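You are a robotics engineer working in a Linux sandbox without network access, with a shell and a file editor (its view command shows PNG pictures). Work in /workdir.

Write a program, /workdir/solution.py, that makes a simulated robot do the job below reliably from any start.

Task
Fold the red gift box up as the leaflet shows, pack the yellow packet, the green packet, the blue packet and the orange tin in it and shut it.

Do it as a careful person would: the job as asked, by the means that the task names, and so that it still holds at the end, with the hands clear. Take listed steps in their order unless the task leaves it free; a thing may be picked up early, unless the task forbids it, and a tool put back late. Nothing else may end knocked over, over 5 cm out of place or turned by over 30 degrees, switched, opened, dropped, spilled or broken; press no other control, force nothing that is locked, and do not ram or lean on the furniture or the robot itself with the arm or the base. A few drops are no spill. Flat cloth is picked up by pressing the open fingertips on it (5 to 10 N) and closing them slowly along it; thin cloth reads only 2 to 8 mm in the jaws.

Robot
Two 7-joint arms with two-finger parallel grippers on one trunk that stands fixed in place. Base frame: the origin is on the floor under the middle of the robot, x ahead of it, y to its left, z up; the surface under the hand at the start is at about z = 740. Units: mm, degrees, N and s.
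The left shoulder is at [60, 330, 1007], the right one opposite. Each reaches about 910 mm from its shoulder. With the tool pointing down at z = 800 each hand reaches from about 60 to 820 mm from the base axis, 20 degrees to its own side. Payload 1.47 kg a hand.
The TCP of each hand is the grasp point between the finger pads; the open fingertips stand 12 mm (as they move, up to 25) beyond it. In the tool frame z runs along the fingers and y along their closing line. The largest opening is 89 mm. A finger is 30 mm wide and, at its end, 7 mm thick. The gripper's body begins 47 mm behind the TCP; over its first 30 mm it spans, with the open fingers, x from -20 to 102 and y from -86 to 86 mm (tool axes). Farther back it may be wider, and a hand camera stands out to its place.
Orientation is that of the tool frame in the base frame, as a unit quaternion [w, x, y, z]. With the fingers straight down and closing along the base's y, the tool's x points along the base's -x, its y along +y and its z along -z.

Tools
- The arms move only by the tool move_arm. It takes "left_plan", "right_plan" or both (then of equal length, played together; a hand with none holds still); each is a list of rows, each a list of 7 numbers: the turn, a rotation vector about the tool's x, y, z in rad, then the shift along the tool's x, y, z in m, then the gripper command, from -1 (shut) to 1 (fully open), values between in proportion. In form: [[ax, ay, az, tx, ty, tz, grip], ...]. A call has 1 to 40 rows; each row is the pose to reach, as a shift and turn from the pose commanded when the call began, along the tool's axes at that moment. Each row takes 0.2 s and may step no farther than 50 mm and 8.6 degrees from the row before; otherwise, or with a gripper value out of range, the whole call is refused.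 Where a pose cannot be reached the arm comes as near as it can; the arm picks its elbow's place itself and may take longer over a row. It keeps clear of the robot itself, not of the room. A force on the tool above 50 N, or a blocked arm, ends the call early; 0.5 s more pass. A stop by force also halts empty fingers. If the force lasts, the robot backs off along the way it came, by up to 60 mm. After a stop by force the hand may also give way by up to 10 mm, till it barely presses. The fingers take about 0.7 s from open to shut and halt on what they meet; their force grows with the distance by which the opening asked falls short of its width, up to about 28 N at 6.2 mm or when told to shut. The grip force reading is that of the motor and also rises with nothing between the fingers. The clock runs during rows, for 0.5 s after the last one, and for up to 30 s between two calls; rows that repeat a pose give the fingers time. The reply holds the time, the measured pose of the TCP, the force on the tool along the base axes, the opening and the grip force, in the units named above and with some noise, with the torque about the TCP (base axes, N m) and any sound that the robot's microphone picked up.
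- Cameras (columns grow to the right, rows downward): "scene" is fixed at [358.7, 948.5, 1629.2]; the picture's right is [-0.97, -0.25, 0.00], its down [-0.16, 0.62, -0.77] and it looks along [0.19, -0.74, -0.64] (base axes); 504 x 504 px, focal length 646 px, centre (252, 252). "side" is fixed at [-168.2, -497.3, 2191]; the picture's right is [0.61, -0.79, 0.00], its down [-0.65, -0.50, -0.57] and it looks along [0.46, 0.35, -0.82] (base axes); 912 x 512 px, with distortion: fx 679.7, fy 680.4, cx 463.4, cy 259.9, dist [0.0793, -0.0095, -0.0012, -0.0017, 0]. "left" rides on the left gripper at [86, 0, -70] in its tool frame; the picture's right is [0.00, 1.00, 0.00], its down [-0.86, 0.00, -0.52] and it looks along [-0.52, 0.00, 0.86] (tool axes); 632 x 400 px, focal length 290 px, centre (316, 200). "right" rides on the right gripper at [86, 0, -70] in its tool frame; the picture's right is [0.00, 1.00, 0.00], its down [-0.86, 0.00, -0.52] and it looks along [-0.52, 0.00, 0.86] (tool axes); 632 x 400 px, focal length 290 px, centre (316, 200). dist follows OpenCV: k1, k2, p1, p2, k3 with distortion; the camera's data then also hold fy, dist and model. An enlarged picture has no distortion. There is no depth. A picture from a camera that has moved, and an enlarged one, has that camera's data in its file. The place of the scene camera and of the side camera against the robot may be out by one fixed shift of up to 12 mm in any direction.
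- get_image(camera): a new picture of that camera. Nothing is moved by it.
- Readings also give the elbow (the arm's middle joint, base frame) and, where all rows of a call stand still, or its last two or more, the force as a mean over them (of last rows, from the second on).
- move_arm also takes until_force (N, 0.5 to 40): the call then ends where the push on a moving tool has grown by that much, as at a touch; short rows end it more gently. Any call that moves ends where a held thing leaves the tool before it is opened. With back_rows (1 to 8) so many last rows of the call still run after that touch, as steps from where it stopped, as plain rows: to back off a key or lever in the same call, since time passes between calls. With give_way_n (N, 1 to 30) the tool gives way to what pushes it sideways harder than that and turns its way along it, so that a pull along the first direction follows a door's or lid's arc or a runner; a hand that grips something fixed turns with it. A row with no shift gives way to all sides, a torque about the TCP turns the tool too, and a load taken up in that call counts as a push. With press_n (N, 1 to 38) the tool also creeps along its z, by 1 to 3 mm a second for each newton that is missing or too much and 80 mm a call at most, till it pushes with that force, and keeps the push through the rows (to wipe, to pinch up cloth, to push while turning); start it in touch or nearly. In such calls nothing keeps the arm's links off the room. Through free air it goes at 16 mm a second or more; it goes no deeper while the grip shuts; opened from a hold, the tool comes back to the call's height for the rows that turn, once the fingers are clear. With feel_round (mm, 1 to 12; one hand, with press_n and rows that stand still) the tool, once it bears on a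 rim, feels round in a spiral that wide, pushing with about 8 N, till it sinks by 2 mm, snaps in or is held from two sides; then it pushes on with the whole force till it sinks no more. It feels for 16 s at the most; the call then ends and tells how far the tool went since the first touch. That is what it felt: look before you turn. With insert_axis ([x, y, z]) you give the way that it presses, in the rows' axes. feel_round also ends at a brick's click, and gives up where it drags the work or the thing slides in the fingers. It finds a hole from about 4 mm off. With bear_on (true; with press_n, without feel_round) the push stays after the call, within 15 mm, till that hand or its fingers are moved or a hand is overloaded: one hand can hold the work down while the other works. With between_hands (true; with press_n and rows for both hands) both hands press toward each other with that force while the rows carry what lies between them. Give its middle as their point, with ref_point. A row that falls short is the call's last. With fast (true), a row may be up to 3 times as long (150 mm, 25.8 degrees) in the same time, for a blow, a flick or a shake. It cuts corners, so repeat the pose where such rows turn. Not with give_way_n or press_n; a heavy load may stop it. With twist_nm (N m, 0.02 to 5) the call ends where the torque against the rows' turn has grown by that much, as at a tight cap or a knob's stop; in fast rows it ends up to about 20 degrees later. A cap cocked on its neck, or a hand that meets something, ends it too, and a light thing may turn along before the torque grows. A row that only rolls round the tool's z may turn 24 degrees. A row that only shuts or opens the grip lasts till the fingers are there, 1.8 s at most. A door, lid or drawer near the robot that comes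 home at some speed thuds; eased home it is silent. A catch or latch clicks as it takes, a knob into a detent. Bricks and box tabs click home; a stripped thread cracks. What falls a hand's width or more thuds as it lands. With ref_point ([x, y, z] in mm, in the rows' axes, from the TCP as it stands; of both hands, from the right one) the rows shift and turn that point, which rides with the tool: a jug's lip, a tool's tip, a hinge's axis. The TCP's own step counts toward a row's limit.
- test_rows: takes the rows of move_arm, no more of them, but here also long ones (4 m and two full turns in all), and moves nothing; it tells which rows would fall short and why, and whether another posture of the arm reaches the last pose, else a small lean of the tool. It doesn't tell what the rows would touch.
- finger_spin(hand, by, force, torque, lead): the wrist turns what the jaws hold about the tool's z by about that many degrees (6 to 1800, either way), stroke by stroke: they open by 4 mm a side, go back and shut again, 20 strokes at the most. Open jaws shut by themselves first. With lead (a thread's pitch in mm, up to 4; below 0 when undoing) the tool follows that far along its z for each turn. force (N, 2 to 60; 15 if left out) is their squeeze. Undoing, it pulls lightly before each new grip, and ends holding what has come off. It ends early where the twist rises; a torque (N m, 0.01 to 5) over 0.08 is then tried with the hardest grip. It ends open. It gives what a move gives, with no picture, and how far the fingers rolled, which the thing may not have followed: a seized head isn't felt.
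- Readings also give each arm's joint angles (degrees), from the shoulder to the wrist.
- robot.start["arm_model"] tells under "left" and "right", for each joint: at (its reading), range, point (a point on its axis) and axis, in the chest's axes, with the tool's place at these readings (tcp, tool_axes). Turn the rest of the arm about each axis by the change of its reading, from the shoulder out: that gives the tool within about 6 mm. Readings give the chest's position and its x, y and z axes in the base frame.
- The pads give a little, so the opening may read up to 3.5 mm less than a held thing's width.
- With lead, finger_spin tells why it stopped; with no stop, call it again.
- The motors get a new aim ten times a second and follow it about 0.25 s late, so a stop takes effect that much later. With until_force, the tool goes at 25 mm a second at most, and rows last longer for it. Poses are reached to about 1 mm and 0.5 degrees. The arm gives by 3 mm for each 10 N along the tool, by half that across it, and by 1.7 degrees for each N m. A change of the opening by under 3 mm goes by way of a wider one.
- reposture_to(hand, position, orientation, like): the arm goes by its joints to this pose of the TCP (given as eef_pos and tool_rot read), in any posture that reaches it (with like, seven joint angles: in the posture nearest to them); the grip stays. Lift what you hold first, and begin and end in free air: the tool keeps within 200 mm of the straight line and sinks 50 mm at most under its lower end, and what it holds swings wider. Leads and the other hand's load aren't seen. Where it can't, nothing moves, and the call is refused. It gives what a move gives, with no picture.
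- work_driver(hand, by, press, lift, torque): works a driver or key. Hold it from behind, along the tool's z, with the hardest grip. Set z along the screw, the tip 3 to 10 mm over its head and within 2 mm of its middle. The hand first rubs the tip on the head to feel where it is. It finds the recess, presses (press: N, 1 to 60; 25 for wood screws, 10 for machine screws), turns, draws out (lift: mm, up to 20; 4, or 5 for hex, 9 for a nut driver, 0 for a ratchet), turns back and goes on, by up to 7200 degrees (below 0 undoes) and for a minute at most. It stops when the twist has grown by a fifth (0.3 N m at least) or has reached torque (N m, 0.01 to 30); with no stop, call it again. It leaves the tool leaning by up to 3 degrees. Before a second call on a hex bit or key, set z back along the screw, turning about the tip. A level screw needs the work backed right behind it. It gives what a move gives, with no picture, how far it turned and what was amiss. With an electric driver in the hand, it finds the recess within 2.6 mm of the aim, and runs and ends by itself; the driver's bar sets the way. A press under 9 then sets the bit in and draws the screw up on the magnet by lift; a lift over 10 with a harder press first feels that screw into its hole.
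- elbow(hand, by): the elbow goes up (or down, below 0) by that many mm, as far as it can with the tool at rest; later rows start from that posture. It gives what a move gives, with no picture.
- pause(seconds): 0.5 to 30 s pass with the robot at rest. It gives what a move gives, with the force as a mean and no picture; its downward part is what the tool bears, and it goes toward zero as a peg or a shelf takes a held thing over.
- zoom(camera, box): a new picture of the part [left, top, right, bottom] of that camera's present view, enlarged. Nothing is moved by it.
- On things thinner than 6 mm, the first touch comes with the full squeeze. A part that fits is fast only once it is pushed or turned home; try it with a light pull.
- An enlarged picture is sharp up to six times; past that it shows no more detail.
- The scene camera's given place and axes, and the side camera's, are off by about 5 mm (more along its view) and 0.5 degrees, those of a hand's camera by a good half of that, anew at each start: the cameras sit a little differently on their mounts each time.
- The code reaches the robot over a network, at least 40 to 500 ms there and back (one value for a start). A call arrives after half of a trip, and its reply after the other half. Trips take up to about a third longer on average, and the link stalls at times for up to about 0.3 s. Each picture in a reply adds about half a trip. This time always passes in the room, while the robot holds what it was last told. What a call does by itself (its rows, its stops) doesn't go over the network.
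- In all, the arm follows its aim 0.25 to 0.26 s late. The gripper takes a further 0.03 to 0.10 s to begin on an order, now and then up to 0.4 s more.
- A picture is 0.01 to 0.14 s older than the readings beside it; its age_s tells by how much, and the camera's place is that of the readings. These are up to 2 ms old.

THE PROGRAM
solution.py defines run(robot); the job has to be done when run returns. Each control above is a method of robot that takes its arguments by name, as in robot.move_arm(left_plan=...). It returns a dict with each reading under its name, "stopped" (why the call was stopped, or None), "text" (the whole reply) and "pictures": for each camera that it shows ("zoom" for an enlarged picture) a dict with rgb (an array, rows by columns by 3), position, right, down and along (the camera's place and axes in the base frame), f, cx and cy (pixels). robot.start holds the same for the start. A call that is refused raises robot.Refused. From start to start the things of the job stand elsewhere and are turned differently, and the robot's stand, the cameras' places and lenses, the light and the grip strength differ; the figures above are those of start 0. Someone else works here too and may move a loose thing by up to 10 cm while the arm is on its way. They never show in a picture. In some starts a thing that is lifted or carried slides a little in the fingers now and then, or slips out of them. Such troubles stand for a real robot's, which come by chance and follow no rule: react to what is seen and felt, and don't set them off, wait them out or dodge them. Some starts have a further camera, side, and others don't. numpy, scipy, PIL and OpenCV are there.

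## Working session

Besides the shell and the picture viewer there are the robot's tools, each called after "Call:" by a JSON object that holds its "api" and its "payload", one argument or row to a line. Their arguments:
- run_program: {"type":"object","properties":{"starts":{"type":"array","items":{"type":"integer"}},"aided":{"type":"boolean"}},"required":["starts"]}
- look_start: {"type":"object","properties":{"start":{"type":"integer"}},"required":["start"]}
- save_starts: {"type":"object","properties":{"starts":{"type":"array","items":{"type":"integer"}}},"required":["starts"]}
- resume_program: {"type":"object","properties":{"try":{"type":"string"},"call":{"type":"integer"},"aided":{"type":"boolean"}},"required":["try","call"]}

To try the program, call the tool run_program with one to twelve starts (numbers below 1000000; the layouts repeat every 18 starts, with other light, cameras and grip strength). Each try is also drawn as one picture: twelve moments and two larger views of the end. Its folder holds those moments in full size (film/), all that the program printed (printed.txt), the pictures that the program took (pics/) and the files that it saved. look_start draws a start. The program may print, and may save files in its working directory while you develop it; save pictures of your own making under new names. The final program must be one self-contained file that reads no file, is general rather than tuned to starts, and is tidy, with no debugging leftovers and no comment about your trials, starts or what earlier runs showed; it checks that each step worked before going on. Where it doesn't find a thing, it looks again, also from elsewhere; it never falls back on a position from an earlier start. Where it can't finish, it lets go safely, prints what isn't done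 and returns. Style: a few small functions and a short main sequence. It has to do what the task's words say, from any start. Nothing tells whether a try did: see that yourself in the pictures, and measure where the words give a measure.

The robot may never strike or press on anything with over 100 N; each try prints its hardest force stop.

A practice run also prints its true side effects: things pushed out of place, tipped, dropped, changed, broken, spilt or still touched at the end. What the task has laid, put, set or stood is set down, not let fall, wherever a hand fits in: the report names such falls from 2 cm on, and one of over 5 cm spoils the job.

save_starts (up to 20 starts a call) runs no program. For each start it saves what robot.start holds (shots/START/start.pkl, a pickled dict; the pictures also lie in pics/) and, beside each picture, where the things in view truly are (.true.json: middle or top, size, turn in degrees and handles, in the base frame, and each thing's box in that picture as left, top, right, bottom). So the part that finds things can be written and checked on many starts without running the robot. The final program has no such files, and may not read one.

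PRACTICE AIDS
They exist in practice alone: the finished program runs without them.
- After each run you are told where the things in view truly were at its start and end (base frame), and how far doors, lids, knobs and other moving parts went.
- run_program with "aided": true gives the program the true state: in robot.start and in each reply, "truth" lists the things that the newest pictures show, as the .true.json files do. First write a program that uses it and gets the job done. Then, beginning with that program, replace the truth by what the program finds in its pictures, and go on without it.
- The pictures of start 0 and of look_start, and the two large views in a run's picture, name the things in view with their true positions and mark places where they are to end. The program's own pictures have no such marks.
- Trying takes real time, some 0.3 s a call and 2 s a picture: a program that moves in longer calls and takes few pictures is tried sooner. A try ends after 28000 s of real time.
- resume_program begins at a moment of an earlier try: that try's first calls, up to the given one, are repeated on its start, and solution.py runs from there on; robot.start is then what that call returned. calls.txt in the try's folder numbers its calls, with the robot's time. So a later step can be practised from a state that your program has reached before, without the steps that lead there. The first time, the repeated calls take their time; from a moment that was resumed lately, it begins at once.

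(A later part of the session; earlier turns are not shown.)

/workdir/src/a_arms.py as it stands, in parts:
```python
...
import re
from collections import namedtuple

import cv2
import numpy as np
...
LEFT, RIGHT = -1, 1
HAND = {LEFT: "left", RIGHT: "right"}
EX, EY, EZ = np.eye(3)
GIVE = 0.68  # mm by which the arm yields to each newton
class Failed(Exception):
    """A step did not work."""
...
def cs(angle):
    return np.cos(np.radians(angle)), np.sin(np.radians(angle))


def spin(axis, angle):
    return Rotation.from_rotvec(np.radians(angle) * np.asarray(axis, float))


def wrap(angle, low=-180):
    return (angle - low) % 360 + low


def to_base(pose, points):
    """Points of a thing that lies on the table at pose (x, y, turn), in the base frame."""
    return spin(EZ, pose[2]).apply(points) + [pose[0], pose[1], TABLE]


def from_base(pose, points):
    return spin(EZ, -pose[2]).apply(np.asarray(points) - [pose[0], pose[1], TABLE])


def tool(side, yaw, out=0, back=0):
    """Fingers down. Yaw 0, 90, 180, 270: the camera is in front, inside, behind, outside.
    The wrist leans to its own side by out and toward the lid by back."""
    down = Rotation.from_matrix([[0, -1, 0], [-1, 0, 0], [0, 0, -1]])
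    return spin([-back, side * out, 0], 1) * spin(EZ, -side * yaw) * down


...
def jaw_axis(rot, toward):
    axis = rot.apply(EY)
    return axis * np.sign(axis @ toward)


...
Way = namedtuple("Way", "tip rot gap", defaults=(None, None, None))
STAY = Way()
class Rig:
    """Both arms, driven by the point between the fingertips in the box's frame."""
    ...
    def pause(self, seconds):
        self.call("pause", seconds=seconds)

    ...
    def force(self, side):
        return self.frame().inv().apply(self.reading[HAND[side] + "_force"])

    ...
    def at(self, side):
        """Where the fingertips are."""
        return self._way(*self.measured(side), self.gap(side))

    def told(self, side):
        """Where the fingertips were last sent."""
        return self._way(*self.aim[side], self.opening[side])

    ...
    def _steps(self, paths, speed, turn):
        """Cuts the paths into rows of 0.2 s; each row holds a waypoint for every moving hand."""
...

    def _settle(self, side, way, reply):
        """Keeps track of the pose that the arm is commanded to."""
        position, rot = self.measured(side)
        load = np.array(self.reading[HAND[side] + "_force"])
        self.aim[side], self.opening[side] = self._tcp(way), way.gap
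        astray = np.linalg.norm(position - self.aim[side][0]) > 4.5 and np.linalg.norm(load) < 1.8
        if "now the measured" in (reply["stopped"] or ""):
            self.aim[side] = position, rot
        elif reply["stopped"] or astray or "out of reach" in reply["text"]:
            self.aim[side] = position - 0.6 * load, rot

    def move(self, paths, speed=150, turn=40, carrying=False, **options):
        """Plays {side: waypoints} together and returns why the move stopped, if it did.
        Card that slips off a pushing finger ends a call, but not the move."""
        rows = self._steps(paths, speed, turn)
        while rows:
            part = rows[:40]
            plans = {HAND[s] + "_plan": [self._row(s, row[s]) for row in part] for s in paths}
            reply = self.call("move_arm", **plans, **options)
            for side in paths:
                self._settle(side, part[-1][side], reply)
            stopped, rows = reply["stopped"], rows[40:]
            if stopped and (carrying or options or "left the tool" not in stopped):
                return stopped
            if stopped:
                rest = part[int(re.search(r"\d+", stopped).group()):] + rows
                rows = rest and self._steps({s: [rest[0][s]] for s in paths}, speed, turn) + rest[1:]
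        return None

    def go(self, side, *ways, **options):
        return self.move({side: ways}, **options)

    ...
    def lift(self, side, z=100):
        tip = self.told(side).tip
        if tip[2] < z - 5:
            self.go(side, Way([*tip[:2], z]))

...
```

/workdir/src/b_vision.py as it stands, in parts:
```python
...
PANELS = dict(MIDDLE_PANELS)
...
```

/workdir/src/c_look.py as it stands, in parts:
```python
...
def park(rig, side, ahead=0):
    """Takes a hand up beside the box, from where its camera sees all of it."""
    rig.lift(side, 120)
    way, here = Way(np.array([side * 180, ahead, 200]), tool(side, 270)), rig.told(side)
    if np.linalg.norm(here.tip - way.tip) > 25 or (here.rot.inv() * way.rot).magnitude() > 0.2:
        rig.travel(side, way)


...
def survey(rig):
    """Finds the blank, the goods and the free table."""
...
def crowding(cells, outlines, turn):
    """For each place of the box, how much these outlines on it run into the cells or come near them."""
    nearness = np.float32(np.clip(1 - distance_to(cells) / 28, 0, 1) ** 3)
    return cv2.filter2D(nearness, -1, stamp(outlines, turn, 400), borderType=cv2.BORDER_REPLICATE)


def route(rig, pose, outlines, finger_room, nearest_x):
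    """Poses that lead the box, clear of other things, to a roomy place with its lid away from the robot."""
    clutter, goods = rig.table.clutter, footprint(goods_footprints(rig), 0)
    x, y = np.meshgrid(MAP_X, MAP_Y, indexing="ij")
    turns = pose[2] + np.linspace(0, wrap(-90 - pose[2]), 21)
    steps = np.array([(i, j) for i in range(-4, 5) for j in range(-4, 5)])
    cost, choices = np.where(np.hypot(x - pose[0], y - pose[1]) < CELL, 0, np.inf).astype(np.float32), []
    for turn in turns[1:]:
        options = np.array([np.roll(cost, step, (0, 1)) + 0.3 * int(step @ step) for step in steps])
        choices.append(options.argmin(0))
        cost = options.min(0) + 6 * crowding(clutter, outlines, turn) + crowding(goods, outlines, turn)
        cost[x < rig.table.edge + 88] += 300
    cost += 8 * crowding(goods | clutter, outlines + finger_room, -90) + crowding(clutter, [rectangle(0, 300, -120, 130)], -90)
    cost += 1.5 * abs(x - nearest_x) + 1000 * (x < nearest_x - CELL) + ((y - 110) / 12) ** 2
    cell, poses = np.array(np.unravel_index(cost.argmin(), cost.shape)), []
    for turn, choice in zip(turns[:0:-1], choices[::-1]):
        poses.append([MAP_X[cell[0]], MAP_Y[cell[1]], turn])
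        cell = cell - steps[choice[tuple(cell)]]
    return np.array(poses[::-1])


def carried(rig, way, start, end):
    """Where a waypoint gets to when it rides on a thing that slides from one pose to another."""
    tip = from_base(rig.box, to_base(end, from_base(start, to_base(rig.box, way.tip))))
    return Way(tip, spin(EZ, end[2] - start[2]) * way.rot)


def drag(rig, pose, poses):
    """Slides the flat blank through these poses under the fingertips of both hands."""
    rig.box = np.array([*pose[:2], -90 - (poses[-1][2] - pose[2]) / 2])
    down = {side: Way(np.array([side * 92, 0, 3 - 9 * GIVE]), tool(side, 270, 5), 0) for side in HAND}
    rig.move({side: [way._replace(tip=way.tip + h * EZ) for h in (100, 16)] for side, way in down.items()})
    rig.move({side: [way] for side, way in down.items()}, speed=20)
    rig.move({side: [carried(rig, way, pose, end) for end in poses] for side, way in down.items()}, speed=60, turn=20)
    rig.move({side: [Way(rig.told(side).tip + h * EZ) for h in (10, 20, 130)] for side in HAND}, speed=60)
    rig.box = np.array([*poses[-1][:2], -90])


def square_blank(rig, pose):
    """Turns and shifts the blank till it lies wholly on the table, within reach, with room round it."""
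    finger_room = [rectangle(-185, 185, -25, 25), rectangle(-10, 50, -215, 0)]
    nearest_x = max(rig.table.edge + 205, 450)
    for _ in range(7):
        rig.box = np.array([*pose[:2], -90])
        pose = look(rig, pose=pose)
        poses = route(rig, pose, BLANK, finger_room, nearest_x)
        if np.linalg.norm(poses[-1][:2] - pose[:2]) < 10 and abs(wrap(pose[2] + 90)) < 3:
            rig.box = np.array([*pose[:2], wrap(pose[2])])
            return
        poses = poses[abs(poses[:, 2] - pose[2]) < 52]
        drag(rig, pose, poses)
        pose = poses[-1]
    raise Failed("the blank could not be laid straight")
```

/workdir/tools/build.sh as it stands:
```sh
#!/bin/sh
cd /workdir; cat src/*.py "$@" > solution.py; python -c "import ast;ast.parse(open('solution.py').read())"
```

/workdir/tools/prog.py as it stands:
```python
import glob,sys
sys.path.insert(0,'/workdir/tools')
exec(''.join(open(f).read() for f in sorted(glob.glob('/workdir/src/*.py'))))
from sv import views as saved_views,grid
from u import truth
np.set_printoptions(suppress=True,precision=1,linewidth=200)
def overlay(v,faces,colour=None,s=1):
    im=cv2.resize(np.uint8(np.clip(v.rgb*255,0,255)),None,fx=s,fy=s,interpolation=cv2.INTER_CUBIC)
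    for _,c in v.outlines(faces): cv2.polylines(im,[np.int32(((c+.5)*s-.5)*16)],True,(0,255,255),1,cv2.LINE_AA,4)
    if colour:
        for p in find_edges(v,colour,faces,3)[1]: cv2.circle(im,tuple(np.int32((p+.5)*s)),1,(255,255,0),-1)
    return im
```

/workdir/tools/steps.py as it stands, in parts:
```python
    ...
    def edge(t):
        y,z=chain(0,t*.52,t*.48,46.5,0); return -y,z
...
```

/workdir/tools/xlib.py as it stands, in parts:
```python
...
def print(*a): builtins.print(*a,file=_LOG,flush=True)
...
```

View /workdir/pics/m.png

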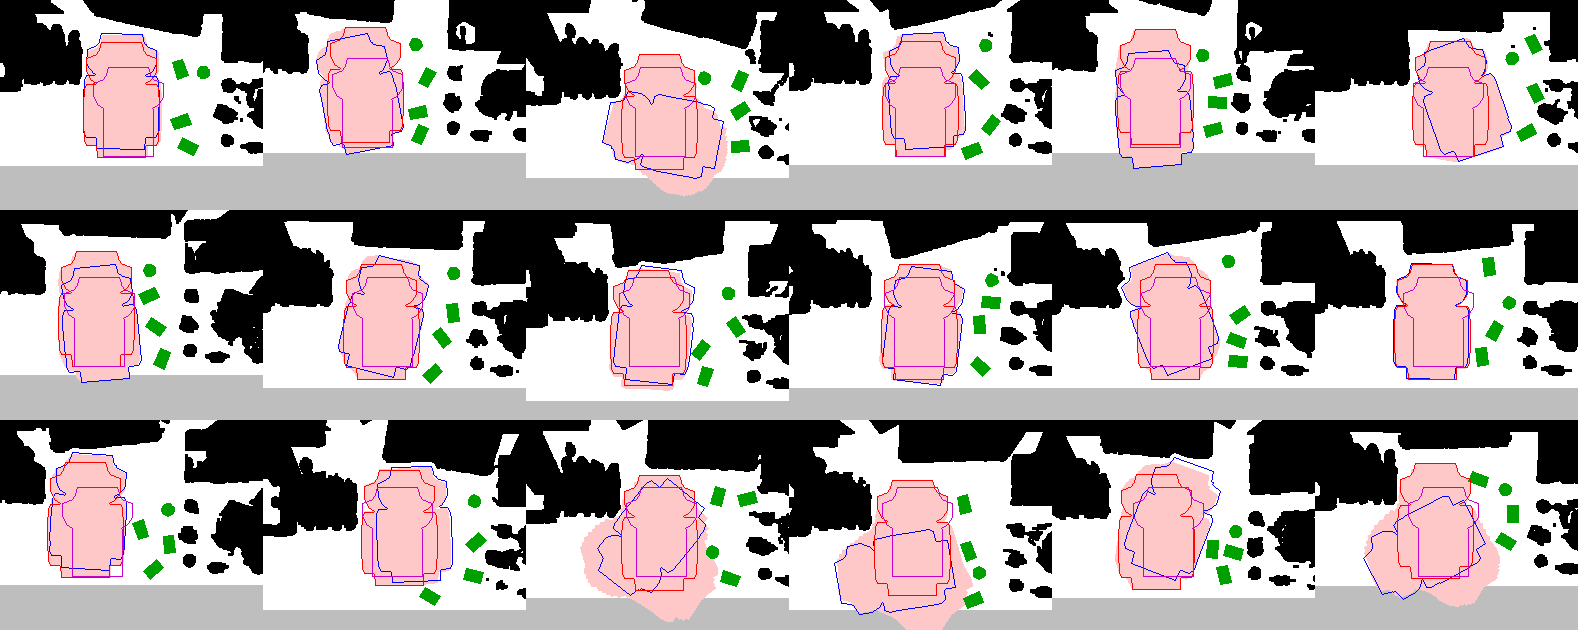

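```bash
cd /workdir && python - <<'E'
s=open('src/c_look.py').read()
s=s.replace("turns = pose[2] + np.linspace(0, wrap(-90 - pose[2]), 21)","turns = pose[2] + wrap(-90 - pose[2]) * np.clip(np.linspace(-0.2, 1.3, 31), 0, 1)")
s=s.replace("cost = options.min(0) + 6 * crowding(clutter, outlines, turn) + crowding(goods, outlines, turn)","cost = options.min(0) + 4 * crowding(clutter, outlines, turn) + 2 * crowding(goods, outlines, turn)")
s=s.replace("cost[x < rig.table.edge + 88] += 300","cost[x < rig.table.edge + 80] += 300")
s=s.replace("/ 28, 0, 1) ** 3","/ 24, 0, 1) ** 3")
open('src/c_look.py','w').write(s)
E
python /tmp/t5.py 2>&1 | cut -c1-170 | sed -E 's/([0-9]\.[0-9])[0-9]+/\1/g'
cat > src/d_tray.py <<'E'


# ---------------------------------------------------------------- folding the tray

def until(done, act, what, tries=3):
    """Repeats an action till its check passes."""
    for _ in range(tries):
        if done():
            return
        act()
    if not done():
        raise Failed(what)


def press(rig, side, force):
    """Presses down with this force and takes out any sideways pull."""
    for share in (0.5, 1, 1):
        rig.go(side, Way(rig.told(side).tip + GIVE * (rig.force(side) - share * force * EZ)), STAY, speed=25)


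def hold_floor(rig, side, x=55, y=0, out=8, back=6, force=27):
    """Pins the floor to the table with shut fingertips; the other hand then looks where the box is."""
    for _ in range(3):
        park(rig, side)
        rig.go(side, Way((side * x, y, 100), tool(side, 270, out, back), 0), Way((side * x, y, 14)))
        rig.go(side, Way((side * x, y, -5)), speed=15, until_force=3)
        if rig.at(side).tip[2] < 10:
            press(rig, side, force)
        look(rig, sides=[-side])
        if np.linalg.norm(rig.at(side).tip - (side * x, y, 3)) < 10 and rig.force(side)[2] > force / 2:
            return
    raise Failed("the box could not be held down")


def let_go(rig, *loose):
    """Takes both hands off the box and measures it."""
    for side in HAND:
        park(rig, side)
    look(rig, *loose)


def prise(rig, side, origin, out, edge, yaw, top, push, roll):
    """Bends a flat panel up by the friction of a finger pad that is pushed against its cut edge.
    edge(angle) is that edge's distance along out from the origin, and its height."""
    def pad(distance, z, lean=0):
        rot = spin(np.cross(out, EZ), lean - 3.6) * tool(side, yaw)
        return Way(origin + out * distance + EZ * z - jaw_axis(rot, out) * 85 / 2, rot, 85)

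    def raised(angle, preload):
        (c, s), (distance, z) = cs(angle), edge(angle)
        return pad(distance - preload * c, max(-3, z - 1.5 - 0.7 * preload * s), roll * angle)

    def load(angle):
        c, s = cs(angle)
        return rig.force(side) @ (c * out + s * EZ)

    rim = edge(0)[0]
    for height in (100, 40, 40, 40):
        rig.lift(side, height)
        rig.go(side, pad(rim + 8, height), pad(rim + 8, 24))
        rig.go(side, pad(rim + 8, -5), speed=20, until_force=2)
        if rig.at(side).tip[2] > 10:
            return False
        preload = 8
        rig.go(side, pad(rim + 6, -3), pad(rim - preload, -3), speed=25)
        for _ in range(3):
            if abs(load(0) - push) > 2:
                preload += np.clip((push - load(0)) / 1.1, -3, 5)
                rig.go(side, pad(rim - preload, -3), speed=25)
        rig.go(side, *[raised(angle, preload) for angle in range(4, 21, 4)], speed=25)
        if load(14) > 3:
            preload += np.clip((push - 1 - load(14)) / 1.1, -2, 4)
            rig.go(side, *[raised(angle, preload) for angle in range(20, top + 1, 5)], speed=25)
        if load(top) > 2.5:
            rig.go(side, *[raised(angle, 0) for angle in range(top - 5, 14, -10)], pad(rim + 8, edge(15)[1] - 5), speed=60)
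            return True
    return False


def fold_side(rig, side):
    """Folds a side well past upright, since it springs back, while the other hand holds the floor."""
    out, crease, rot = side * EX, side * 101.5 * EX, tool(side, 180, 3)

    def pushing(angle, lead):
        (c, s), gap = cs(angle), np.interp(angle, [60, 110], [85, 35])
        overlap = np.interp(angle, [15, 90], [8, 10])
        radius, sink = (49, overlap) if angle <= 90 else (49 - overlap, 0)
        pad = crease + out * (radius * c + 1.5 * s - lead) + EZ * max(1, 1.5 + radius * s - 1.5 * c - sink)
        return Way(pad - jaw_axis(rot, out) * gap / 2, rot, gap)

    hold_floor(rig, -side)
    if rig.folds.get(("side", side), 0) > 12:
        rig.go(side, pushing(10, -8)._replace(tip=pushing(10, -8).tip + 100 * EZ))
    elif not prise(rig, side, crease, out, lambda a: (49 * cs(a)[0], 1.5 + 49 * cs(a)[1]), 180, 45, 12.5, 0.2):
        return let_go(rig, ("side", side))
    angles = [*range(15, 60, 5), *range(60, 141, 10)]
    rig.go(side, pushing(10, -8), *[pushing(a, np.interp(a, [15, 50], [4, 1])) for a in angles], speed=50)
    rig.pause(12)
    rig.go(side, *[pushing(a, -2) for a in range(130, 59, -10)], speed=80)
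    rig.folds["side", side] = 80
    let_go(rig, ("side", side))


def sweep_ear(rig, side, end):
    """Sweeps an ear of an upright side inward with shut fingers; end is -1 for the front, +1 for the back."""
    def pushing(angle, away=0, z=24):
        (c, s), offset = cs(angle), 16.5 + away
        return Way((side * (103 - 40 * s + offset * c), end * (66 + 40 * c + offset * s), z), tool(side, 270), 0)

    rig.go(side, pushing(0, 14, 100), pushing(0, 14))
    rig.go(side, *[pushing(a) for a in (*range(0, 91, 15), 100, 112, 125, 137, 150)], speed=60)
    rig.pause(4)
    rig.go(side, *[pushing(a) for a in range(150, 59, -15)], speed=80)
    if end < 0:
        rig.go(side, pushing(20), Way((side * 135, -70, 30)), Way((side * 132, -40, 30)))
        rig.go(side, Way((side * 116, -40, 30)), Way((side * 132, -40, 30)), speed=30)
    rig.lift(side)


def fold_front_ear(rig, side):
    hold_floor(rig, -side)
    sweep_ear(rig, side, -1)
    rig.folds["front ear", side] = 85
    let_go(rig, ("front ear", side), ("side", side))


def front_strip(front, ridge, inner, along, outside):
    """(Y, Z) of a point along the inner wall and off its middle plane, at these angles of the three creases."""
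    point, total = np.array([-69, 1.5]), 0
    for angle, length in ((front, 49), (ridge, 7), (inner, along)):
        total += angle
        c, s = cs(total)
        point = point + length * np.array([-c, s])
    return point - outside * np.array([s, c])


def roll_front(rig):
    """Raises the front wall and rolls the inner wall over the ears, between the right hand's fingers."""
    def rolling(front, ridge, inner, back, gap=None, slack=0, outside=5.5):
        rot = tool(RIGHT, 270, 0, back)
        jaw = jaw_axis(rot, EY)
        pad = np.array([25, *front_strip(front, ridge, inner, 34, outside)]) - 3.5 * jaw + 3.5 * rot.apply(EZ)
        gap = (pad[1] + 70.5) / jaw[1] + slack if gap is None else gap
        return Way(pad - jaw * gap / 2, rot, gap)

    hold_floor(rig, LEFT, 62, 25, 10, 18, 30)
    if not prise(rig, RIGHT, 15 * EX, -EY, lambda a: front_strip(0, 0.52 * a, 0.48 * a, 46.5, 0) * [-1, 1], 270, 80, 11, 0.3):
        return False
    rig.lift(RIGHT, 60)
    rig.go(RIGHT, Way((25, -195, 60), tool(RIGHT, 270), 0), Way((25, -190, 10), tool(RIGHT, 270, 0, -20)))
    curls = {a: np.interp(a, [0, 15, 90], [14, 25, 30]) for a in range(0, 41, 10)}
    rig.go(RIGHT, *[rolling(a, curl, curl, -20, 0, outside=12 - 0.1625 * a) for a, curl in curls.items()],
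           *[rolling(a, 30, 30, -20, gap) for a, gap in ((50, 10), (60, 25), (70, 40), (83, 55))], speed=50)
    rig.go(RIGHT, *[rolling(*pose, slack=slack) for *pose, slack in (
        (84, 38, 38, -20, 21), (84, 46, 45, -20, 19), (84, 53, 52, -20, 15), (85, 58, 56, -20, 9),
        (87, 64, 61, -17, 1), (89, 71, 67, -14, 0))], speed=40)
    rig.go(RIGHT, rolling(90, 78, 75, -8), rolling(90, 85, 82, -4), rolling(90, 90, 90, 0, outside=5), speed=30)
    rig.go(RIGHT, Way(gap=8), STAY, STAY)
    return True


def press_ridge(rig, places, out, force):
    """Presses the top of the front wall with the shut fingers of each hand in {side: distance from the middle}."""
    for side, x in places.items():
        rig.lift(side, 90)
        rig.go(side, Way((side * x, -64.5, 90), tool(side, 270, out), 0), Way((side * x, -64.5, 66)))
        rig.go(side, Way((side * x, -64.5, 45)), speed=15, until_force=3)
    for share in (0.4, 0.7, 1, 1):
        rig.move({s: [Way(rig.told(s).tip + GIVE * (rig.force(s) - share * force * EZ)), STAY] for s in places}, speed=20)
    rig.move({side: [Way(rig.told(side).tip + 45 * EZ)] for side in places}, speed=40)


def lock_front(rig):
    """Makes the double front wall and presses its tabs into the slots."""
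    if roll_front(rig):
        press_ridge(rig, {LEFT: 72}, 22, 36)
        rig.go(RIGHT, Way(gap=30))
        rig.folds.update({"front": 90, "ridge": 85, "inner": 95})
        rig.folds.update({(name, side): 89 for name in ("side", "front ear") for side in HAND})
    let_go(rig, "front")
    if rig.folds["front"] > 75:
        press_ridge(rig, {LEFT: 62, RIGHT: 62}, 14, 36)
        let_go(rig, "front")


def grip_wall(rig, side):
    """Pinches the double front wall, with the wrist leaning out of the other hand's way."""
    rot, grip = tool(side, 270, 35), np.array([side * 25, -65.5, 24])
    for _ in range(3):
        park(rig, side)
        rig.go(side, Way(grip - 90 * rot.apply(EZ), rot, 40), Way(grip))
        rig.go(side, Way(gap=0), STAY, STAY)
        if 6 < rig.gap(side) < 16:
            return
        back_out(rig, side)
        let_go(rig)
    raise Failed("the front wall could not be gripped")


def back_out(rig, side, gap=36, distance=70):
    """Opens the fingers and draws them back along their length."""
    rig.go(side, Way(gap=gap), STAY)
    here = rig.told(side)
    rig.go(side, Way(here.tip - distance * here.rot.apply(EZ)))


def slide(rig, outlines):
    """Slides the tray, held by its wall in the right hand, near to the robot."""
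    poses = route(rig, rig.box, outlines, [], max(rig.table.edge + 90, 420))
    rig.go(RIGHT, *[carried(rig, rig.told(RIGHT), rig.box, pose) for pose in poses[2::3]], speed=60, turn=20)
    rig.box = poses[-1]


def fold_back_ear(rig, side):
    grip_wall(rig, -side)
    if side == LEFT:
        slide(rig, [PANELS[name][3] for name in ("floor", "back", "lid", "flap", ("wing", LEFT), ("wing", RIGHT))])
    look(rig, sides=[side])
    sweep_ear(rig, side, 1)
    back_out(rig, -side)
    rig.folds["back ear", side] = 85
    let_go(rig, ("back ear", side))


def fold_each(rig, name, act, least):
    """Folds the left and the right one of a pair of panels until each stays at the least angle."""
    for side in HAND:
        until(lambda: rig.folds.get((name, side), 0) > least, lambda: act(rig, side), f"the {HAND[side]} {name} does not stay folded")


def fold_tray(rig):
    fold_each(rig, "side", fold_side, 70)
    fold_each(rig, "front ear", fold_front_ear, 68)
    until(lambda: rig.folds.get("front", 0) > 80 and rig.clicks > 0, lambda: lock_front(rig), "the front wall is not locked")
    fold_each(rig, "back ear", fold_back_ear, 68)
E
cat > dev/trace.py <<'E'

# ---- dev tracing
import sys as _sys,pickle as _pk
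_LOG=open('log.txt','w'); _T={}; _N=[0]
np.set_printoptions(suppress=True,precision=1,linewidth=250)
def log(*a): print(*a,file=_LOG,flush=True)
_f=lambda v:'('+' '.join(f'{x:.0f}' for x in v)+')'
_g=lambda v:'('+' '.join(f'{x:.1f}' for x in v)+')'
_AB={'front':'front wall','ridge':'wall top','inner':'inner wall','back':'back wall','flap':'lid flap','wing':'lid wing'}
def _tn(n): return _AB.get(n,n) if isinstance(n,str) else HAND[n[1]]+' '+_AB.get(n[0],n[0])
def _who():
    f=_sys._getframe(2); n=[]
    while f and len(n)<2:
        if f.f_code.co_name not in ('move','go','call','_call','lift','<lambda>','until','travel','pause','_move','_look'): n.append(f.f_code.co_name+(':%d'%f.f_lineno if not n else ''))
        f=f.f_back
    return '<'.join(n)
_oc=Rig.call
def _call(s,name,**a):
    _N[0]+=1
    try: r=_oc(s,name,**a)
    except s.robot.Refused as e:
        log(f'!! #{_N[0]} refused',name,e,_who()); raise
    for t in r.get('truth',[]): _T[t['name'].replace('red gift box ','')]=t
    s._seen={t['name'].replace('red gift box ','') for t in r.get('truth',[])}
    if name in('move_arm','reposture_to','pause'):
        odd=[l for l in r['text'].split('\n') if not l.startswith(('time','left_','right_','chest','left joints','right joints','stops so far','truth')) and 'as much as was asked' not in l]
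        if odd: log(f'!! #{_N[0]}',_who(),' / '.join(l[:170] for l in odd))
    return r
Rig.call=_call
_om=Rig.move; _last={}
def _angles(s,full=False):
    out=[]
    for n,t in _T.items():
        if 'now' in t and n in s._seen and (abs(t['now']-_last.get(n,0))>1.5 or full and abs(t['now'])>1.5):
            out.append(''.join(w[0] for w in n.split()).upper()+f"={t['now']:.0f}"); _last[n]=t['now']
    return ' '.join(out)
def _err(pose):
    b=_T.get('red gift box')
    return _g([*from_base(pose,b['centre'])[:2],wrap(b['yaw']-pose[2])])+(f" tilt{b['tilt']}" if b.get('tilt') else '') if b else ''
def _move(s,paths,**k):
    r=_om(s,paths,**k)
    log(f"  #{_N[0]} t{s.reading['time']:.0f} {_who()}",*[f"{HAND[h][0]}{_f(s.at(h).tip)}F{_f(s.force(h))}g{s.gap(h):.0f}" for h in HAND if h in paths or np.linalg.norm(s.force(h))>3],_angles(s),'box',_err(s.box),'touch' if r else '')
    return r
Rig.move=_move
_ol=look; _ome=match_edges; _q=[0]
def match_edges(*a,**k):
    r=_ome(*a,**k); _q[0]=r[1]; return r
def look(rig,*loose,**k):
    before=(rig.box.copy(),dict(rig.folds))
    try: p=_ol(rig,*loose,**k)
    finally: _pk.dump(([(v.picture,v.mount) for v in rig.views],before,loose,dict(_T)),open(f'look{_N[0]:03d}.pkl','wb'))
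    log(f"LOOK #{_N[0]} t{rig.reading['time']:.0f} {_who()} at {_f(p)} q={_q[0]:.2f} err",_err(p),*[f"{_tn(n)}={rig.folds[n]:.0f}/{_T.get(_tn(n),{}).get('now',-99):.0f}" for n in loose],'|',_angles(rig,True))
    return p
E
cat > dev/t1.py <<'E'

def run(robot):
    rig=Rig(robot)
    try:
        pose=survey(rig); log('SURVEY',_err(pose),rig.table.edge,rig.mount,rig.goods)
        square_blank(rig,pose); fold_tray(rig); log('DONE')
    except Failed as e: log('FAILED',e)
E
tools/build.sh dev/trace.py dev/t1.py
```

```text
0 314.0 [553.4 145.1 -90.6] [520. 144. -90.] [420. 116. -90.] clear 40.0 20.0 end 44.0 20.0 4.0
1 366.0 [545.8 236.2 -78.5] [580. 220. -90.] [456. 212. -90.] clear 20.0 20.0 end 20.0 20.0 3.5
2 266.0 [432.4  25.5 -11.3] [472.  96. -90.] [420.  92. -90.] clear 12.0 14.3 end 16.0 16.0 3.3
3 318.0 [556.2  77.4 -86.9] [524. 104. -90.] [420. 104. -90.] clear 28.7 24.0 end 28.7 51.1 3.4
4 366.0 [481.9 221.  -85.5] [572. 216. -90.] [456. 216. -90.] clear 24.0 72.0 end 24.0 79.0 3.1
5 318.0 [523.6  20.4 -71.1] [524.  92. -90.] [420. 100. -90.] clear 28.7 20.0 end 84.0 20.0 3.2
6 318.0 [466.1 223.7 -84.7] [524. 244. -90.] [420. 228. -90.] clear 21.5 52.0 end 21.5 60.0 3.1
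7 266.0 [ 496.8  158.4 -104.8] [472. 152. -90.] [420. 128. -90.] clear 36.7 32.0 end 36.7 59.9 3.5
8 214.0 [460.4 118.8 -96.3] [448. 144. -90.] [420. 116. -90.] clear 12.0 12.7 end 24.0 12.7 2.9
9 266.0 [456.2  95.9 -97.2] [472. 104. -90.] [420. 104. -90.] clear 48.0 24.0 end 52.7 24.0 3.1
10 266.0 [510.6 140.5 -68.7] [472. 136. -90.] [420. 132. -90.] clear 24.0 17.5 end 52.0 64.7 3.4
11 266.0 [473.8 165.7 -90.8] [472. 160. -90.] [420. 132. -90.] clear 20.0 40.0 end 20.0 40.7 3.3
12 318.0 [553.9 277.2 -93.4] [524. 288. -90.] [420. 240. -90.] clear 24.0 19.9 end 36.0 20.0 3.3
13 218.0 [502.1  24.2 -87.7] [480.  88. -90.] [420.  92. -90.] clear 8.7 16.0 end 8.7 16.0 2.9
14 266.0 [550.2  96.3  51.4] [472. 100. -90.] [420.  92. -90.] clear 12.0 12.0 end 40.0 14.3 3.0
15 218.0 [373.8 150.3   9.6] [448. 140. -90.] [420. 116. -90.] clear 0.0 8.0 end 44.0 16.7 2.9
16 266.0 [ 531.2  163.9 -110.7] [472. 212. -90.] [420. 160. -90.] clear 12.7 14.3 end 48.0 46.3 3.1
17 314.0 [489.4 142.4  28.1] [516. 152. -90.] [420. 116. -90.] clear 0.0 12.0 end 0.0 12.0 3.0
```

Call:
{"api": "run_program", "payload": {
  "starts": [14],
  "aided": true
}}

```text
start 14: the program ran to its end; ended at 174 s after 72 calls; force stops 2, the hardest at 50 N; side effects: none; picture: runs/059_start14/film.png
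truly, at the start (base frame, mm): red gift box middle [549.0, 96.0, 741.0], turned 52.0 degrees; yellow packet middle [672.0, -139.0, 749.0], turned 165.0 degrees; red gift box inside top [548.0, 97.0, 743.0], turned 52.0 degrees; green packet middle [343.0, -189.0, 749.0], turned 71.0 degrees; blue packet middle [662.0, -255.0, 749.0], turned 103.0 degrees; orange tin middle [450.0, -116.0, 749.0], turned 90.0 degrees; red gift box back wall middle [475.0, 154.0, 741.0], turned to -0.0 degrees (shut 90.0, open 0.0); red gift box lid middle [406.0, 209.0, 741.0], turned to -0.0 degrees (shut 90.0, open 0.0); red gift box left back ear middle [398.0, 55.0, 741.0], turned to 0.0 degrees (shut 90.0, open 0.0); red gift box left lid wing middle [332.0, 120.0, 741.0], turned to 0.0 degrees (shut 90.0, open 0.0); red gift box lid flap middle [340.0, 261.0, 741.0], turned to 0.0 degrees (shut 90.0, open 0.0); red gift box right lid wing middle [475.0, 301.0, 741.0], turned to 0.0 degrees (shut 90.0, open 0.0); red gift box right back ear middle [554.0, 252.0, 741.0], turned to 0.0 degrees (shut 90.0, open 0.0); red gift box left side middle [471.0, -3.0, 741.0], turned to 0.0 degrees (shut 90.0, open 0.0); herb basket middle [469.0, -325.0, 767.0], turned 90.0 degrees; spreader disc middle [364.0, -330.0, 748.0], turned 90.0 degrees
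truly, at the end (base frame, mm): red gift box middle [368.0, 61.0, 741.0], turned -41.0 degrees; yellow packet middle [672.0, -139.0, 749.0], turned 165.0 degrees; red gift box inside top [369.0, 63.0, 743.0], turned -41.0 degrees; green packet middle [343.0, -189.0, 749.0], turned 71.0 degrees; blue packet middle [662.0, -255.0, 749.0], turned 103.0 degrees; orange tin middle [441.0, -147.0, 749.0], turned 109.0 degrees; red gift box left side middle [272.0, 144.0, 742.0], turned to 0.8 degrees (shut 90.0, open 0.0); red gift box right side middle [463.0, -21.0, 742.0], turned to 0.4 degrees (shut 90.0, open 0.0); red gift box left back ear middle [334.0, 214.0, 742.0], turned to 0.4 degrees (shut 90.0, open 0.0); red gift box right front ear middle [401.0, -93.0, 742.0], turned to 0.1 degrees (shut 90.0, open 0.0); red gift box front wall middle [306.0, -10.0, 742.0], turned to 0.0 degrees (shut 90.0, open 0.0); red gift box back wall middle [429.0, 132.0, 741.0], turned to 0.0 degrees (shut 90.0, open 0.0); red gift box wall top middle [288.0, -31.0, 742.0], turned to 0.8 degrees (shut 90.0, open 0.0); red gift box right back ear middle [524.0, 49.0, 742.0], turned to 0.3 degrees (shut 90.0, open 0.0); red gift box left front ear middle [210.0, 72.0, 742.0], turned to 0.0 degrees (shut 90.0, open 0.0); red gift box inner wall middle [270.0, -51.0, 742.0], turned to 0.0 degrees (shut 90.0, open 0.0)
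truly, parts that move: red gift box back wall turns from 90 (shut) to 0 (open) degrees: -0 at the start, -0.1 to 0.1 on the way, 0 at the end; red gift box lid turns from 90 (shut) to 0 (open) degrees: -0 at the start, -0 to 0.2 on the way, -0 at the end; red gift box left back ear turns from 90 (shut) to 0 (open) degrees: 0 at the start, 0 to 0.4 on the way, 0.4 at the end; red gift box left lid wing turns from 90 (shut) to 0 (open) degrees: 0 at the start, 0 to 0.7 on the way, 0.7 at the end; red gift box lid flap turns from 90 (shut) to 0 (open) degrees: 0 at the start, 0 to 0 on the way, 0 at the end; red gift box right lid wing turns from 90 (shut) to 0 (open) degrees: 0 at the start, 0 to 0.2 on the way, 0.2 at the end; red gift box right back ear turns from 90 (shut) to 0 (open) degrees: 0 at the start, 0 to 0.3 on the way, 0.3 at the end; red gift box left side turns from 90 (shut) to 0 (open) degrees: 0 at the start, -0.1 to 0.8 on the way, 0.8 at the end
```

```bash
cd /workdir && cut -c1-190 runs/059_start14/log.txt | head -120
```

```text
SURVEY (-0.3 0.8 0.3) 266.0 {-1: array([ 0.1,  0.2, -0.2,  2.5,  0.3, -1.6]), 1: array([ 0.1, -0.3,  0.3,  3.3, -0.5,  0.7])} {'yellow': array([ 673.1, -138.7,  164.9]), 'green': array([ 344
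LOOK #16 t32 square_blank:600<run at (550 96 52) q=0.97 err (-0.1 0.8 0.3) | 
  #17 t40 drag:587<square_blank l(-91 2 13)F(0 0 0)g0 r(92 -2 12)F(-0 -1 -1)g0  box (-0.7 -0.5 117.2) 
  #18 t42 drag:588<square_blank l(-92 2 4)F(-5 -3 12)g0 r(92 1 4)F(1 -5 10)g0  box (-0.7 -0.5 117.2) 
  #19 t47 drag:589<square_blank l(-133 -44 4)F(-5 2 13)g0 r(-12 -182 4)F(3 3 9)g0  box (-33.1 -53.8 104.2) 
  #20 t51 drag:590<square_blank l(-132 -49 127)F(-0 1 -0)g0 r(-13 -188 127)F(1 0 -1)g0  box (-32.6 -55.1 104.2) 
LOOK #24 t54 square_blank:600<run at (486 101 39) q=0.96 err (0.0 0.7 -0.2) | 
  #25 t61 drag:587<square_blank l(-91 -1 13)F(0 0 -0)g0 r(92 1 11)F(-0 1 0)g0  box (-0.6 -0.1 103.2) 
  #26 t63 drag:588<square_blank l(-91 -1 4)F(-5 -5 18)g0 r(92 1 4)F(0 -3 11)g0  box (-0.6 -0.1 103.2) 
  #27 t68 drag:589<square_blank l(-111 -26 4)F(-7 0 17)g0 r(6 -168 4)F(4 5 11)g0  box (-13.5 -42.8 87.2) 
  #28 t71 drag:590<square_blank l(-110 -30 127)F(0 -1 1)g0 r(5 -174 127)F(-0 0 1)g0  box (-12.2 -44.6 87.2) 
LOOK #32 t74 square_blank:600<run at (441 92 23) q=0.95 err (-0.1 0.9 0.1) | 
  #33 t83 drag:587<square_blank l(-92 -0 14)F(-1 0 0)g0 r(92 2 13)F(-0 0 1)g0  box (-0.9 -0.1 87.6) 
  #34 t84 drag:588<square_blank l(-92 0 4)F(-4 -5 14)g0 r(92 1 4)F(0 -5 11)g0  box (-0.9 -0.1 87.6) 
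  #35 t89 drag:589<square_blank l(-92 -14 4)F(-7 -1 16)g0 r(25 -155 4)F(2 4 13)g0  box (0.3 -37.2 70.6) 
  #36 t93 drag:590<square_blank l(-90 -17 127)F(0 1 -0)g0 r(24 -159 126)F(-0 -0 0)g0  box (1.6 -38.9 70.6) 
LOOK #44 t101 square_blank:600<run at (408 74 6) q=0.93 err (-0.5 -0.2 0.1) | 
  #45 t109 drag:587<square_blank l(-92 -1 14)F(-0 -0 -0)g0 r(91 -1 14)F(0 -0 -0)g0  box (0.1 -0.6 72.0) 
  #46 t110 drag:588<square_blank l(-92 -0 3)F(-5 -4 16)g0 r(91 0 4)F(1 -6 14)g0  box (0.1 -0.6 72.0) 
  #47 t116 drag:589<square_blank l(-85 14 4)F(-9 -4 20)g0 r(40 -117 4)F(3 5 12)g0  box (-2.9 -24.4 52.0) 
  #48 t120 drag:590<square_blank l(-84 13 127)F(-0 0 -0)g0 r(39 -124 127)F(0 0 -0)g0  box (-2.0 -24.8 51.0) 
LOOK #52 t122 square_blank:600<run at (384 66 -15) q=0.94 err (-0.2 0.2 -0.5) | 
  #53 t130 drag:587<square_blank l(-92 -0 11)F(1 -0 -0)g0 r(91 -0 15)F(-1 -0 -1)g0  box (-0.3 -0.0 50.5) 
  #54 t132 drag:588<square_blank l(-91 1 4)F(-6 -5 21)g0 r(92 -0 4)F(2 -5 12)g0  box (-0.3 -0.0 50.5) 
  #55 t136 drag:589<square_blank l(-66 43 4)F(-6 -6 19)g0 r(56 -90 4)F(3 3 10)g0  box (5.0 -10.1 24.5) 
  #56 t139 drag:590<square_blank l(-66 46 127)F(0 0 0)g0 r(56 -94 128)F(-1 -0 0)g0  box (5.0 -10.1 24.5) 
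LOOK #60 t142 square_blank:600<run at (378 57 -41) q=0.95 err (-0.8 -0.2 0.3) | 
  #61 t149 drag:587<square_blank l(-91 1 13)F(0 0 -1)g0 r(90 -1 13)F(-1 -1 0)g0  box (-0.6 -0.5 24.7) 
  #62 t150 drag:588<square_blank l(-92 1 4)F(-4 -1 14)g0 r(92 -1 4)F(3 -6 16)g0  box (-0.6 -0.5 24.7) 
!! #63 drag:589<square_blank stopped in row 3 (left hand): the force on the tool passed its limit at 50 N (the readings are from after the stop); the commanded pose is now the measured one
  #63 t151 drag:589<square_blank l(-94 0 5)F(0 1 0)g0 r(91 -0 4)F(-0 -0 1)g0  box (-1.9 -1.0 24.7) touch
  #64 t154 drag:590<square_blank l(-93 0 134)F(-0 0 0)g0 r(91 -1 133)F(0 -0 -0)g0  box (-1.9 -1.0 24.7) 
LOOK #68 t159 square_blank:600<run at (376 57 -41) q=0.96 err (-0.4 0.5 0.1) | 
  #69 t168 drag:587<square_blank l(-91 1 13)F(-0 0 -0)g0 r(91 1 12)F(0 0 -0)g0  box (-0.6 0.3 24.6) 
  #70 t170 drag:588<square_blank l(-92 0 4)F(-5 -4 19)g0 r(91 1 4)F(0 -6 15)g0  box (-0.6 0.3 24.6) 
!! #71 drag:589<square_blank stopped in row 4 (left hand): the force on the tool passed its limit at 50 N (the readings are from after the stop); the commanded pose is now the measured one
  #71 t171 drag:589<square_blank l(-99 -6 4)F(-0 -1 3)g0 r(81 -6 4)F(-1 -1 1)g0  box (-6.6 -5.7 24.6) touch
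  #72 t174 drag:590<square_blank l(-99 -7 134)F(0 0 0)g0 r(82 -5 134)F(1 -0 -0)g0  box (-6.6 -5.7 24.6) 
FAILED the blank could not be laid straight
```

```bash
cd /workdir && python - <<'E'
s=open('src/c_look.py').read()
i,j=s.index('def drag('),s.index('def square_blank')
s=s[:i]+'''def drag(rig, pose, poses):
    """Slides the flat blank through these poses under the fingertips of both hands.
    They press on two of its small panels, which follow best."""
    def room(pair):
        left, right = (np.array([to_base(p, spot) for p in (pose, *poses)]) for spot in pair)
        reach = max(np.hypot(left[:, 0] - 60, left[:, 1] - 330).max(), np.hypot(right[:, 0] - 60, right[:, 1] + 330).max())
        return min((left - right)[:, 1].min() - 130, min(left[:, 0].min(), right[:, 0].min()) - rig.table.edge - 15, 720 - reach)

    spots = [(side * 127, y, 3) for side in HAND for y in (-92, 0, 92)] + [(0, -140, 3)] + [(side * 115, 190, 3) for side in HAND]
    rig.box = np.array([*pose[:2], -90 - (poses[-1][2] - pose[2]) / 2])
    down = {side: Way(from_base(rig.box, to_base(pose, spot)), tool(side, 270, 5), 0)
            for side, spot in zip(HAND, max(permutations(spots, 2), key=room))}
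    rig.move({side: [way._replace(tip=way.tip + h * EZ) for h in (100, 12)] for side, way in down.items()})
    rig.move({side: [way._replace(tip=way.tip - 2 * EZ)] for side, way in down.items()}, speed=20)
    rig.move({side: [carried(rig, way._replace(tip=rig.told(side).tip), pose, end) for end in poses] for side, way in down.items()},
             speed=45, turn=15, press_n=7)
    rig.move({side: [Way(rig.told(side).tip + h * EZ) for h in (10, 20, 130)] for side in HAND}, speed=60)
    rig.box = np.array([*poses[-1][:2], -90])


'''+s[j:]
open('src/c_look.py','w').write(s)
s=open('src/a_arms.py').read()
s=s.replace("from collections import namedtuple\n","from collections import namedtuple\nfrom itertools import permutations\n")
s=s.replace("def _settle(self, side, way, reply):","def _settle(self, side, way, reply, pressing):")
s=s.replace('elif reply["stopped"] or astray or','elif reply["stopped"] or astray or pressing or')
s=s.replace("self._settle(side, part[-1][side], reply)",'self._settle(side, part[-1][side], reply, "press_n" in options)')
s=s.replace('''            if stopped:
                rest = part[int(re.search(r"\\d+", stopped).group()):] + rows
                rows = rest and self._steps({s: [rest[0][s]] for s in paths}, speed, turn) + rest[1:]
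''','''            if stopped:
                rest = part[int(re.search(r"\\d+", stopped).group()):] + rows
                rows = rest and self._steps({s: [rest[0][s]] for s in paths}, speed, turn) + rest[1:]
''')
open('src/a_arms.py','w').write(s)
E
tools/build.sh dev/trace.py dev/t1.py
```

```text
(no output)
```

Call:
{"api": "run_program", "payload": {
  "starts": [14],
  "aided": true
}}

```text
start 14: the program ran to its end; ended at 339 s after 186 calls; force stops 0; side effects: none; picture: runs/060_start14/film.png
truly, at the start (base frame, mm): red gift box middle [549.0, 96.0, 741.0], turned 52.0 degrees; yellow packet middle [672.0, -139.0, 749.0], turned 165.0 degrees; red gift box inside top [548.0, 97.0, 743.0], turned 52.0 degrees; green packet middle [343.0, -189.0, 749.0], turned 71.0 degrees; blue packet middle [662.0, -255.0, 749.0], turned 103.0 degrees; orange tin middle [450.0, -116.0, 749.0], turned 90.0 degrees; red gift box back wall middle [475.0, 154.0, 741.0], turned to -0.0 degrees (shut 90.0, open 0.0); red gift box lid middle [406.0, 209.0, 741.0], turned to -0.0 degrees (shut 90.0, open 0.0); red gift box left back ear middle [398.0, 55.0, 741.0], turned to 0.0 degrees (shut 90.0, open 0.0); red gift box left lid wing middle [332.0, 120.0, 741.0], turned to 0.0 degrees (shut 90.0, open 0.0); red gift box lid flap middle [340.0, 261.0, 741.0], turned to 0.0 degrees (shut 90.0, open 0.0); red gift box right lid wing middle [475.0, 301.0, 741.0], turned to 0.0 degrees (shut 90.0, open 0.0); red gift box right back ear middle [554.0, 252.0, 741.0], turned to 0.0 degrees (shut 90.0, open 0.0); red gift box left side middle [471.0, -3.0, 741.0], turned to 0.0 degrees (shut 90.0, open 0.0); herb basket middle [469.0, -325.0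, 767.0], turned 90.0 degrees; spreader disc middle [364.0, -330.0, 748.0], turned 90.0 degrees
truly, at the end (base frame, mm): red gift box middle [475.0, 30.0, 741.0], turned -83.0 degrees; yellow packet middle [672.0, -139.0, 749.0], turned 165.0 degrees; red gift box inside top [476.0, 31.0, 743.0], turned -83.0 degrees; green packet middle [343.0, -189.0, 749.0], turned 71.0 degrees; blue packet middle [662.0, -255.0, 749.0], turned 103.0 degrees; orange tin middle [454.0, -148.0, 749.0], turned 88.0 degrees; red gift box right side middle [491.0, -95.0, 742.0], turned to 0.2 degrees (shut 90.0, open 0.0); red gift box left side middle [459.0, 156.0, 742.0], turned to 0.4 degrees (shut 90.0, open 0.0); red gift box left back ear middle [551.0, 167.0, 742.0], turned to 0.0 degrees (shut 90.0, open 0.0); red gift box right front ear middle [397.0, -107.0, 742.0], turned to 0.1 degrees (shut 90.0, open 0.0); red gift box right back ear middle [583.0, -83.0, 742.0], turned to 0.1 degrees (shut 90.0, open 0.0); red gift box left front ear middle [365.0, 143.0, 742.0], turned to 0.1 degrees (shut 90.0, open 0.0); herb basket middle [469.0, -325.0, 767.0], turned 90.0 degrees; red gift box front wall middle [382.0, 18.0, 742.0], turned to 0.0 degrees (shut 90.0, open 0.0); red gift box back wall middle [568.0, 42.0, 741.0], turned to 0.0 degrees (shut 90.0, open 0.0); red gift box left lid wing middle [644.0, 168.0, 742.0], turned to 0.2 degrees (shut 90.0, open 0.0)
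truly, parts that move: red gift box back wall turns from 90 (shut) to 0 (open) degrees: -0 at the start, -0 to 0.1 on the way, 0 at the end; red gift box lid turns from 90 (shut) to 0 (open) degrees: -0 at the start, -0 to -0 on the way, -0 at the end; red gift box left back ear turns from 90 (shut) to 0 (open) degrees: 0 at the start, 0 to 0.1 on the way, 0 at the end; red gift box left lid wing turns from 90 (shut) to 0 (open) degrees: 0 at the start, -0.1 to 0.2 on the way, 0.2 at the end; red gift box lid flap turns from 90 (shut) to 0 (open) degrees: 0 at the start, 0 to 0.1 on the way, -0 at the end; red gift box right lid wing turns from 90 (shut) to 0 (open) degrees: 0 at the start, 0 to 0.1 on the way, 0.1 at the end; red gift box right back ear turns from 90 (shut) to 0 (open) degrees: 0 at the start, 0 to 0.2 on the way, 0.1 at the end; red gift box left side turns from 90 (shut) to 0 (open) degrees: 0 at the start, 0 to 1.3 on the way, 0.4 at the end
```

```bash
cd /workdir && grep -c . runs/060_start14/log.txt; cut -c1-170 runs/060_start14/log.txt | head -24; grep -E "LOOK|!!|FAIL|DONE" runs/060_start14/log.txt | cut -c1-200 | tail -n +4
```

```text
148
SURVEY (-0.0 0.9 0.3) 266.0 {-1: array([ 0.1,  0.2, -0.2,  2.1,  0. , -1.4]), 1: array([ 0.1, -0.3,  0.3,  3.3, -0.3,  0.9])} {'yellow': array([ 672.9, -138.7,  165. ]), 
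LOOK #16 t31 square_blank:610<run at (550 95 52) q=0.97 err (-0.0 1.0 0.3) | 
  #17 t39 drag:596<square_blank l(-139 72 17)F(-1 -1 0)g0 r(125 64 15)F(-0 1 -1)g0  box (-0.9 -0.5 117.2) 
  #18 t40 drag:597<square_blank l(-139 73 4)F(-1 -1 4)g0 r(125 64 4)F(1 -2 3)g0  box (-0.9 -0.5 117.2) 
  #19 t48 drag:598<square_blank l(-109 36 4)F(-3 1 7)g0 r(57 -169 4)F(2 2 7)g0  box (-45.7 -97.6 81.2) 
  #20 t52 drag:600<square_blank l(-108 34 131)F(1 -0 0)g0 r(57 -171 128)F(0 1 0)g0  box (-46.1 -98.5 81.2) 
LOOK #24 t55 square_blank:610<run at (442 95 16) q=0.95 err (-0.6 1.2 -0.3) | 
  #25 t62 drag:596<square_blank l(-174 137 15)F(-0 0 -0)g0 r(108 114 13)F(0 0 0)g0  box (-1.2 -0.4 82.1) 
  #26 t64 drag:597<square_blank l(-173 139 4)F(-3 -1 7)g0 r(108 115 4)F(-0 -0 4)g0  box (-0.8 0.5 82.1) 
  #27 t71 drag:598<square_blank l(-41 130 4)F(-2 -1 4)g0 r(127 -88 4)F(-1 4 8)g0  box (-18.4 -83.6 40.1) 
  #28 t74 drag:600<square_blank l(-41 133 132)F(0 1 0)g0 r(129 -92 128)F(0 0 1)g0  box (-16.5 -86.6 39.1) 
LOOK #32 t77 square_blank:610<run at (356 75 -27) q=0.95 err (-0.0 -0.5 -0.4) | 
  #33 t84 drag:596<square_blank l(-207 79 15)F(0 0 0)g0 r(100 80 14)F(-0 0 0)g0  box (0.3 -0.4 37.6) 
  #34 t86 drag:597<square_blank l(-207 79 4)F(0 -3 10)g0 r(100 80 4)F(-0 -2 5)g0  box (0.3 -0.4 38.6) 
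  #35 t94 drag:598<square_blank l(-53 238 4)F(-3 -2 8)g0 r(141 1 4)F(2 -1 7)g0  box (12.5 11.5 1.6) 
  #36 t97 drag:600<square_blank l(-56 239 131)F(1 -0 -0)g0 r(141 -0 131)F(1 0 -1)g0  box (13.0 10.2 1.6) 
LOOK #40 t100 square_blank:610<run at (372 68 -63) q=0.98 err (-0.2 -0.5 -0.1) | 
  #41 t107 drag:596<square_blank l(-156 158 14)F(-0 1 0)g0 r(121 32 16)F(-2 -0 0)g0  box (-0.0 -0.5 13.4) 
  #42 t108 drag:597<square_blank l(-156 158 4)F(-0 -2 7)g0 r(123 31 4)F(0 -2 5)g0  box (-0.8 0.7 13.4) 
  #43 t116 drag:598<square_blank l(-73 317 3)F(1 -0 4)g0 r(116 76 4)F(1 -2 4)g0  box (-0.2 45.8 -2.6) 
  #44 t119 drag:600<square_blank l(-74 316 132)F(-0 1 0)g0 r(115 74 133)F(0 -1 0)g0  box (-0.2 45.8 -2.6) 
LOOK #48 t123 square_blank:610<run at (416 78 -79) q=0.99 err (-0.8 0.4 -0.4) | 
  #49 t131 drag:596<square_blank l(-134 81 14)F(-0 -1 -0)g0 r(126 12 14)F(2 0 0)g0  box (-0.8 0.3 5.3) 
  #50 t133 drag:597<square_blank l(-135 80 4)F(0 -2 8)g0 r(126 13 4)F(1 -3 6)g0  box (-0.8 0.3 5.3) 
LOOK #40 t100 square_blank:610<run at (372 68 -63) q=0.98 err (-0.2 -0.5 -0.1) | 
LOOK #48 t123 square_blank:610<run at (416 78 -79) q=0.99 err (-0.8 0.4 -0.4) | 
LOOK #56 t146 square_blank:610<run at (465 98 -87) q=0.97 err (0.0 0.1 0.1) | 
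LOOK #62 t159 hold_floor:647<fold_side at (466 99 -87) q=0.98 err (0.5 -0.2 0.1) | 
LOOK #99 t212 let_go:657<fold_side at (469 75 -85) q=0.98 err (-0.6 -0.7 0.4) left side=-0/1 | 
LOOK #105 t222 hold_floor:647<fold_side at (470 77 -86) q=0.98 err (-0.0 -0.7 0.5) | 
LOOK #142 t275 let_go:657<fold_side at (471 53 -84) q=0.96 err (-0.4 0.1 -0.2) left side=-1/1 | 
LOOK #149 t287 hold_floor:647<fold_side at (472 54 -84) q=0.94 err (0.6 -0.2 -0.1) | 
LOOK #186 t338 let_go:657<fold_side at (475 30 -83) q=0.96 err (-0.4 -0.3 -0.4) left side=-2/0 | 
FAILED the left side does not stay folded
```

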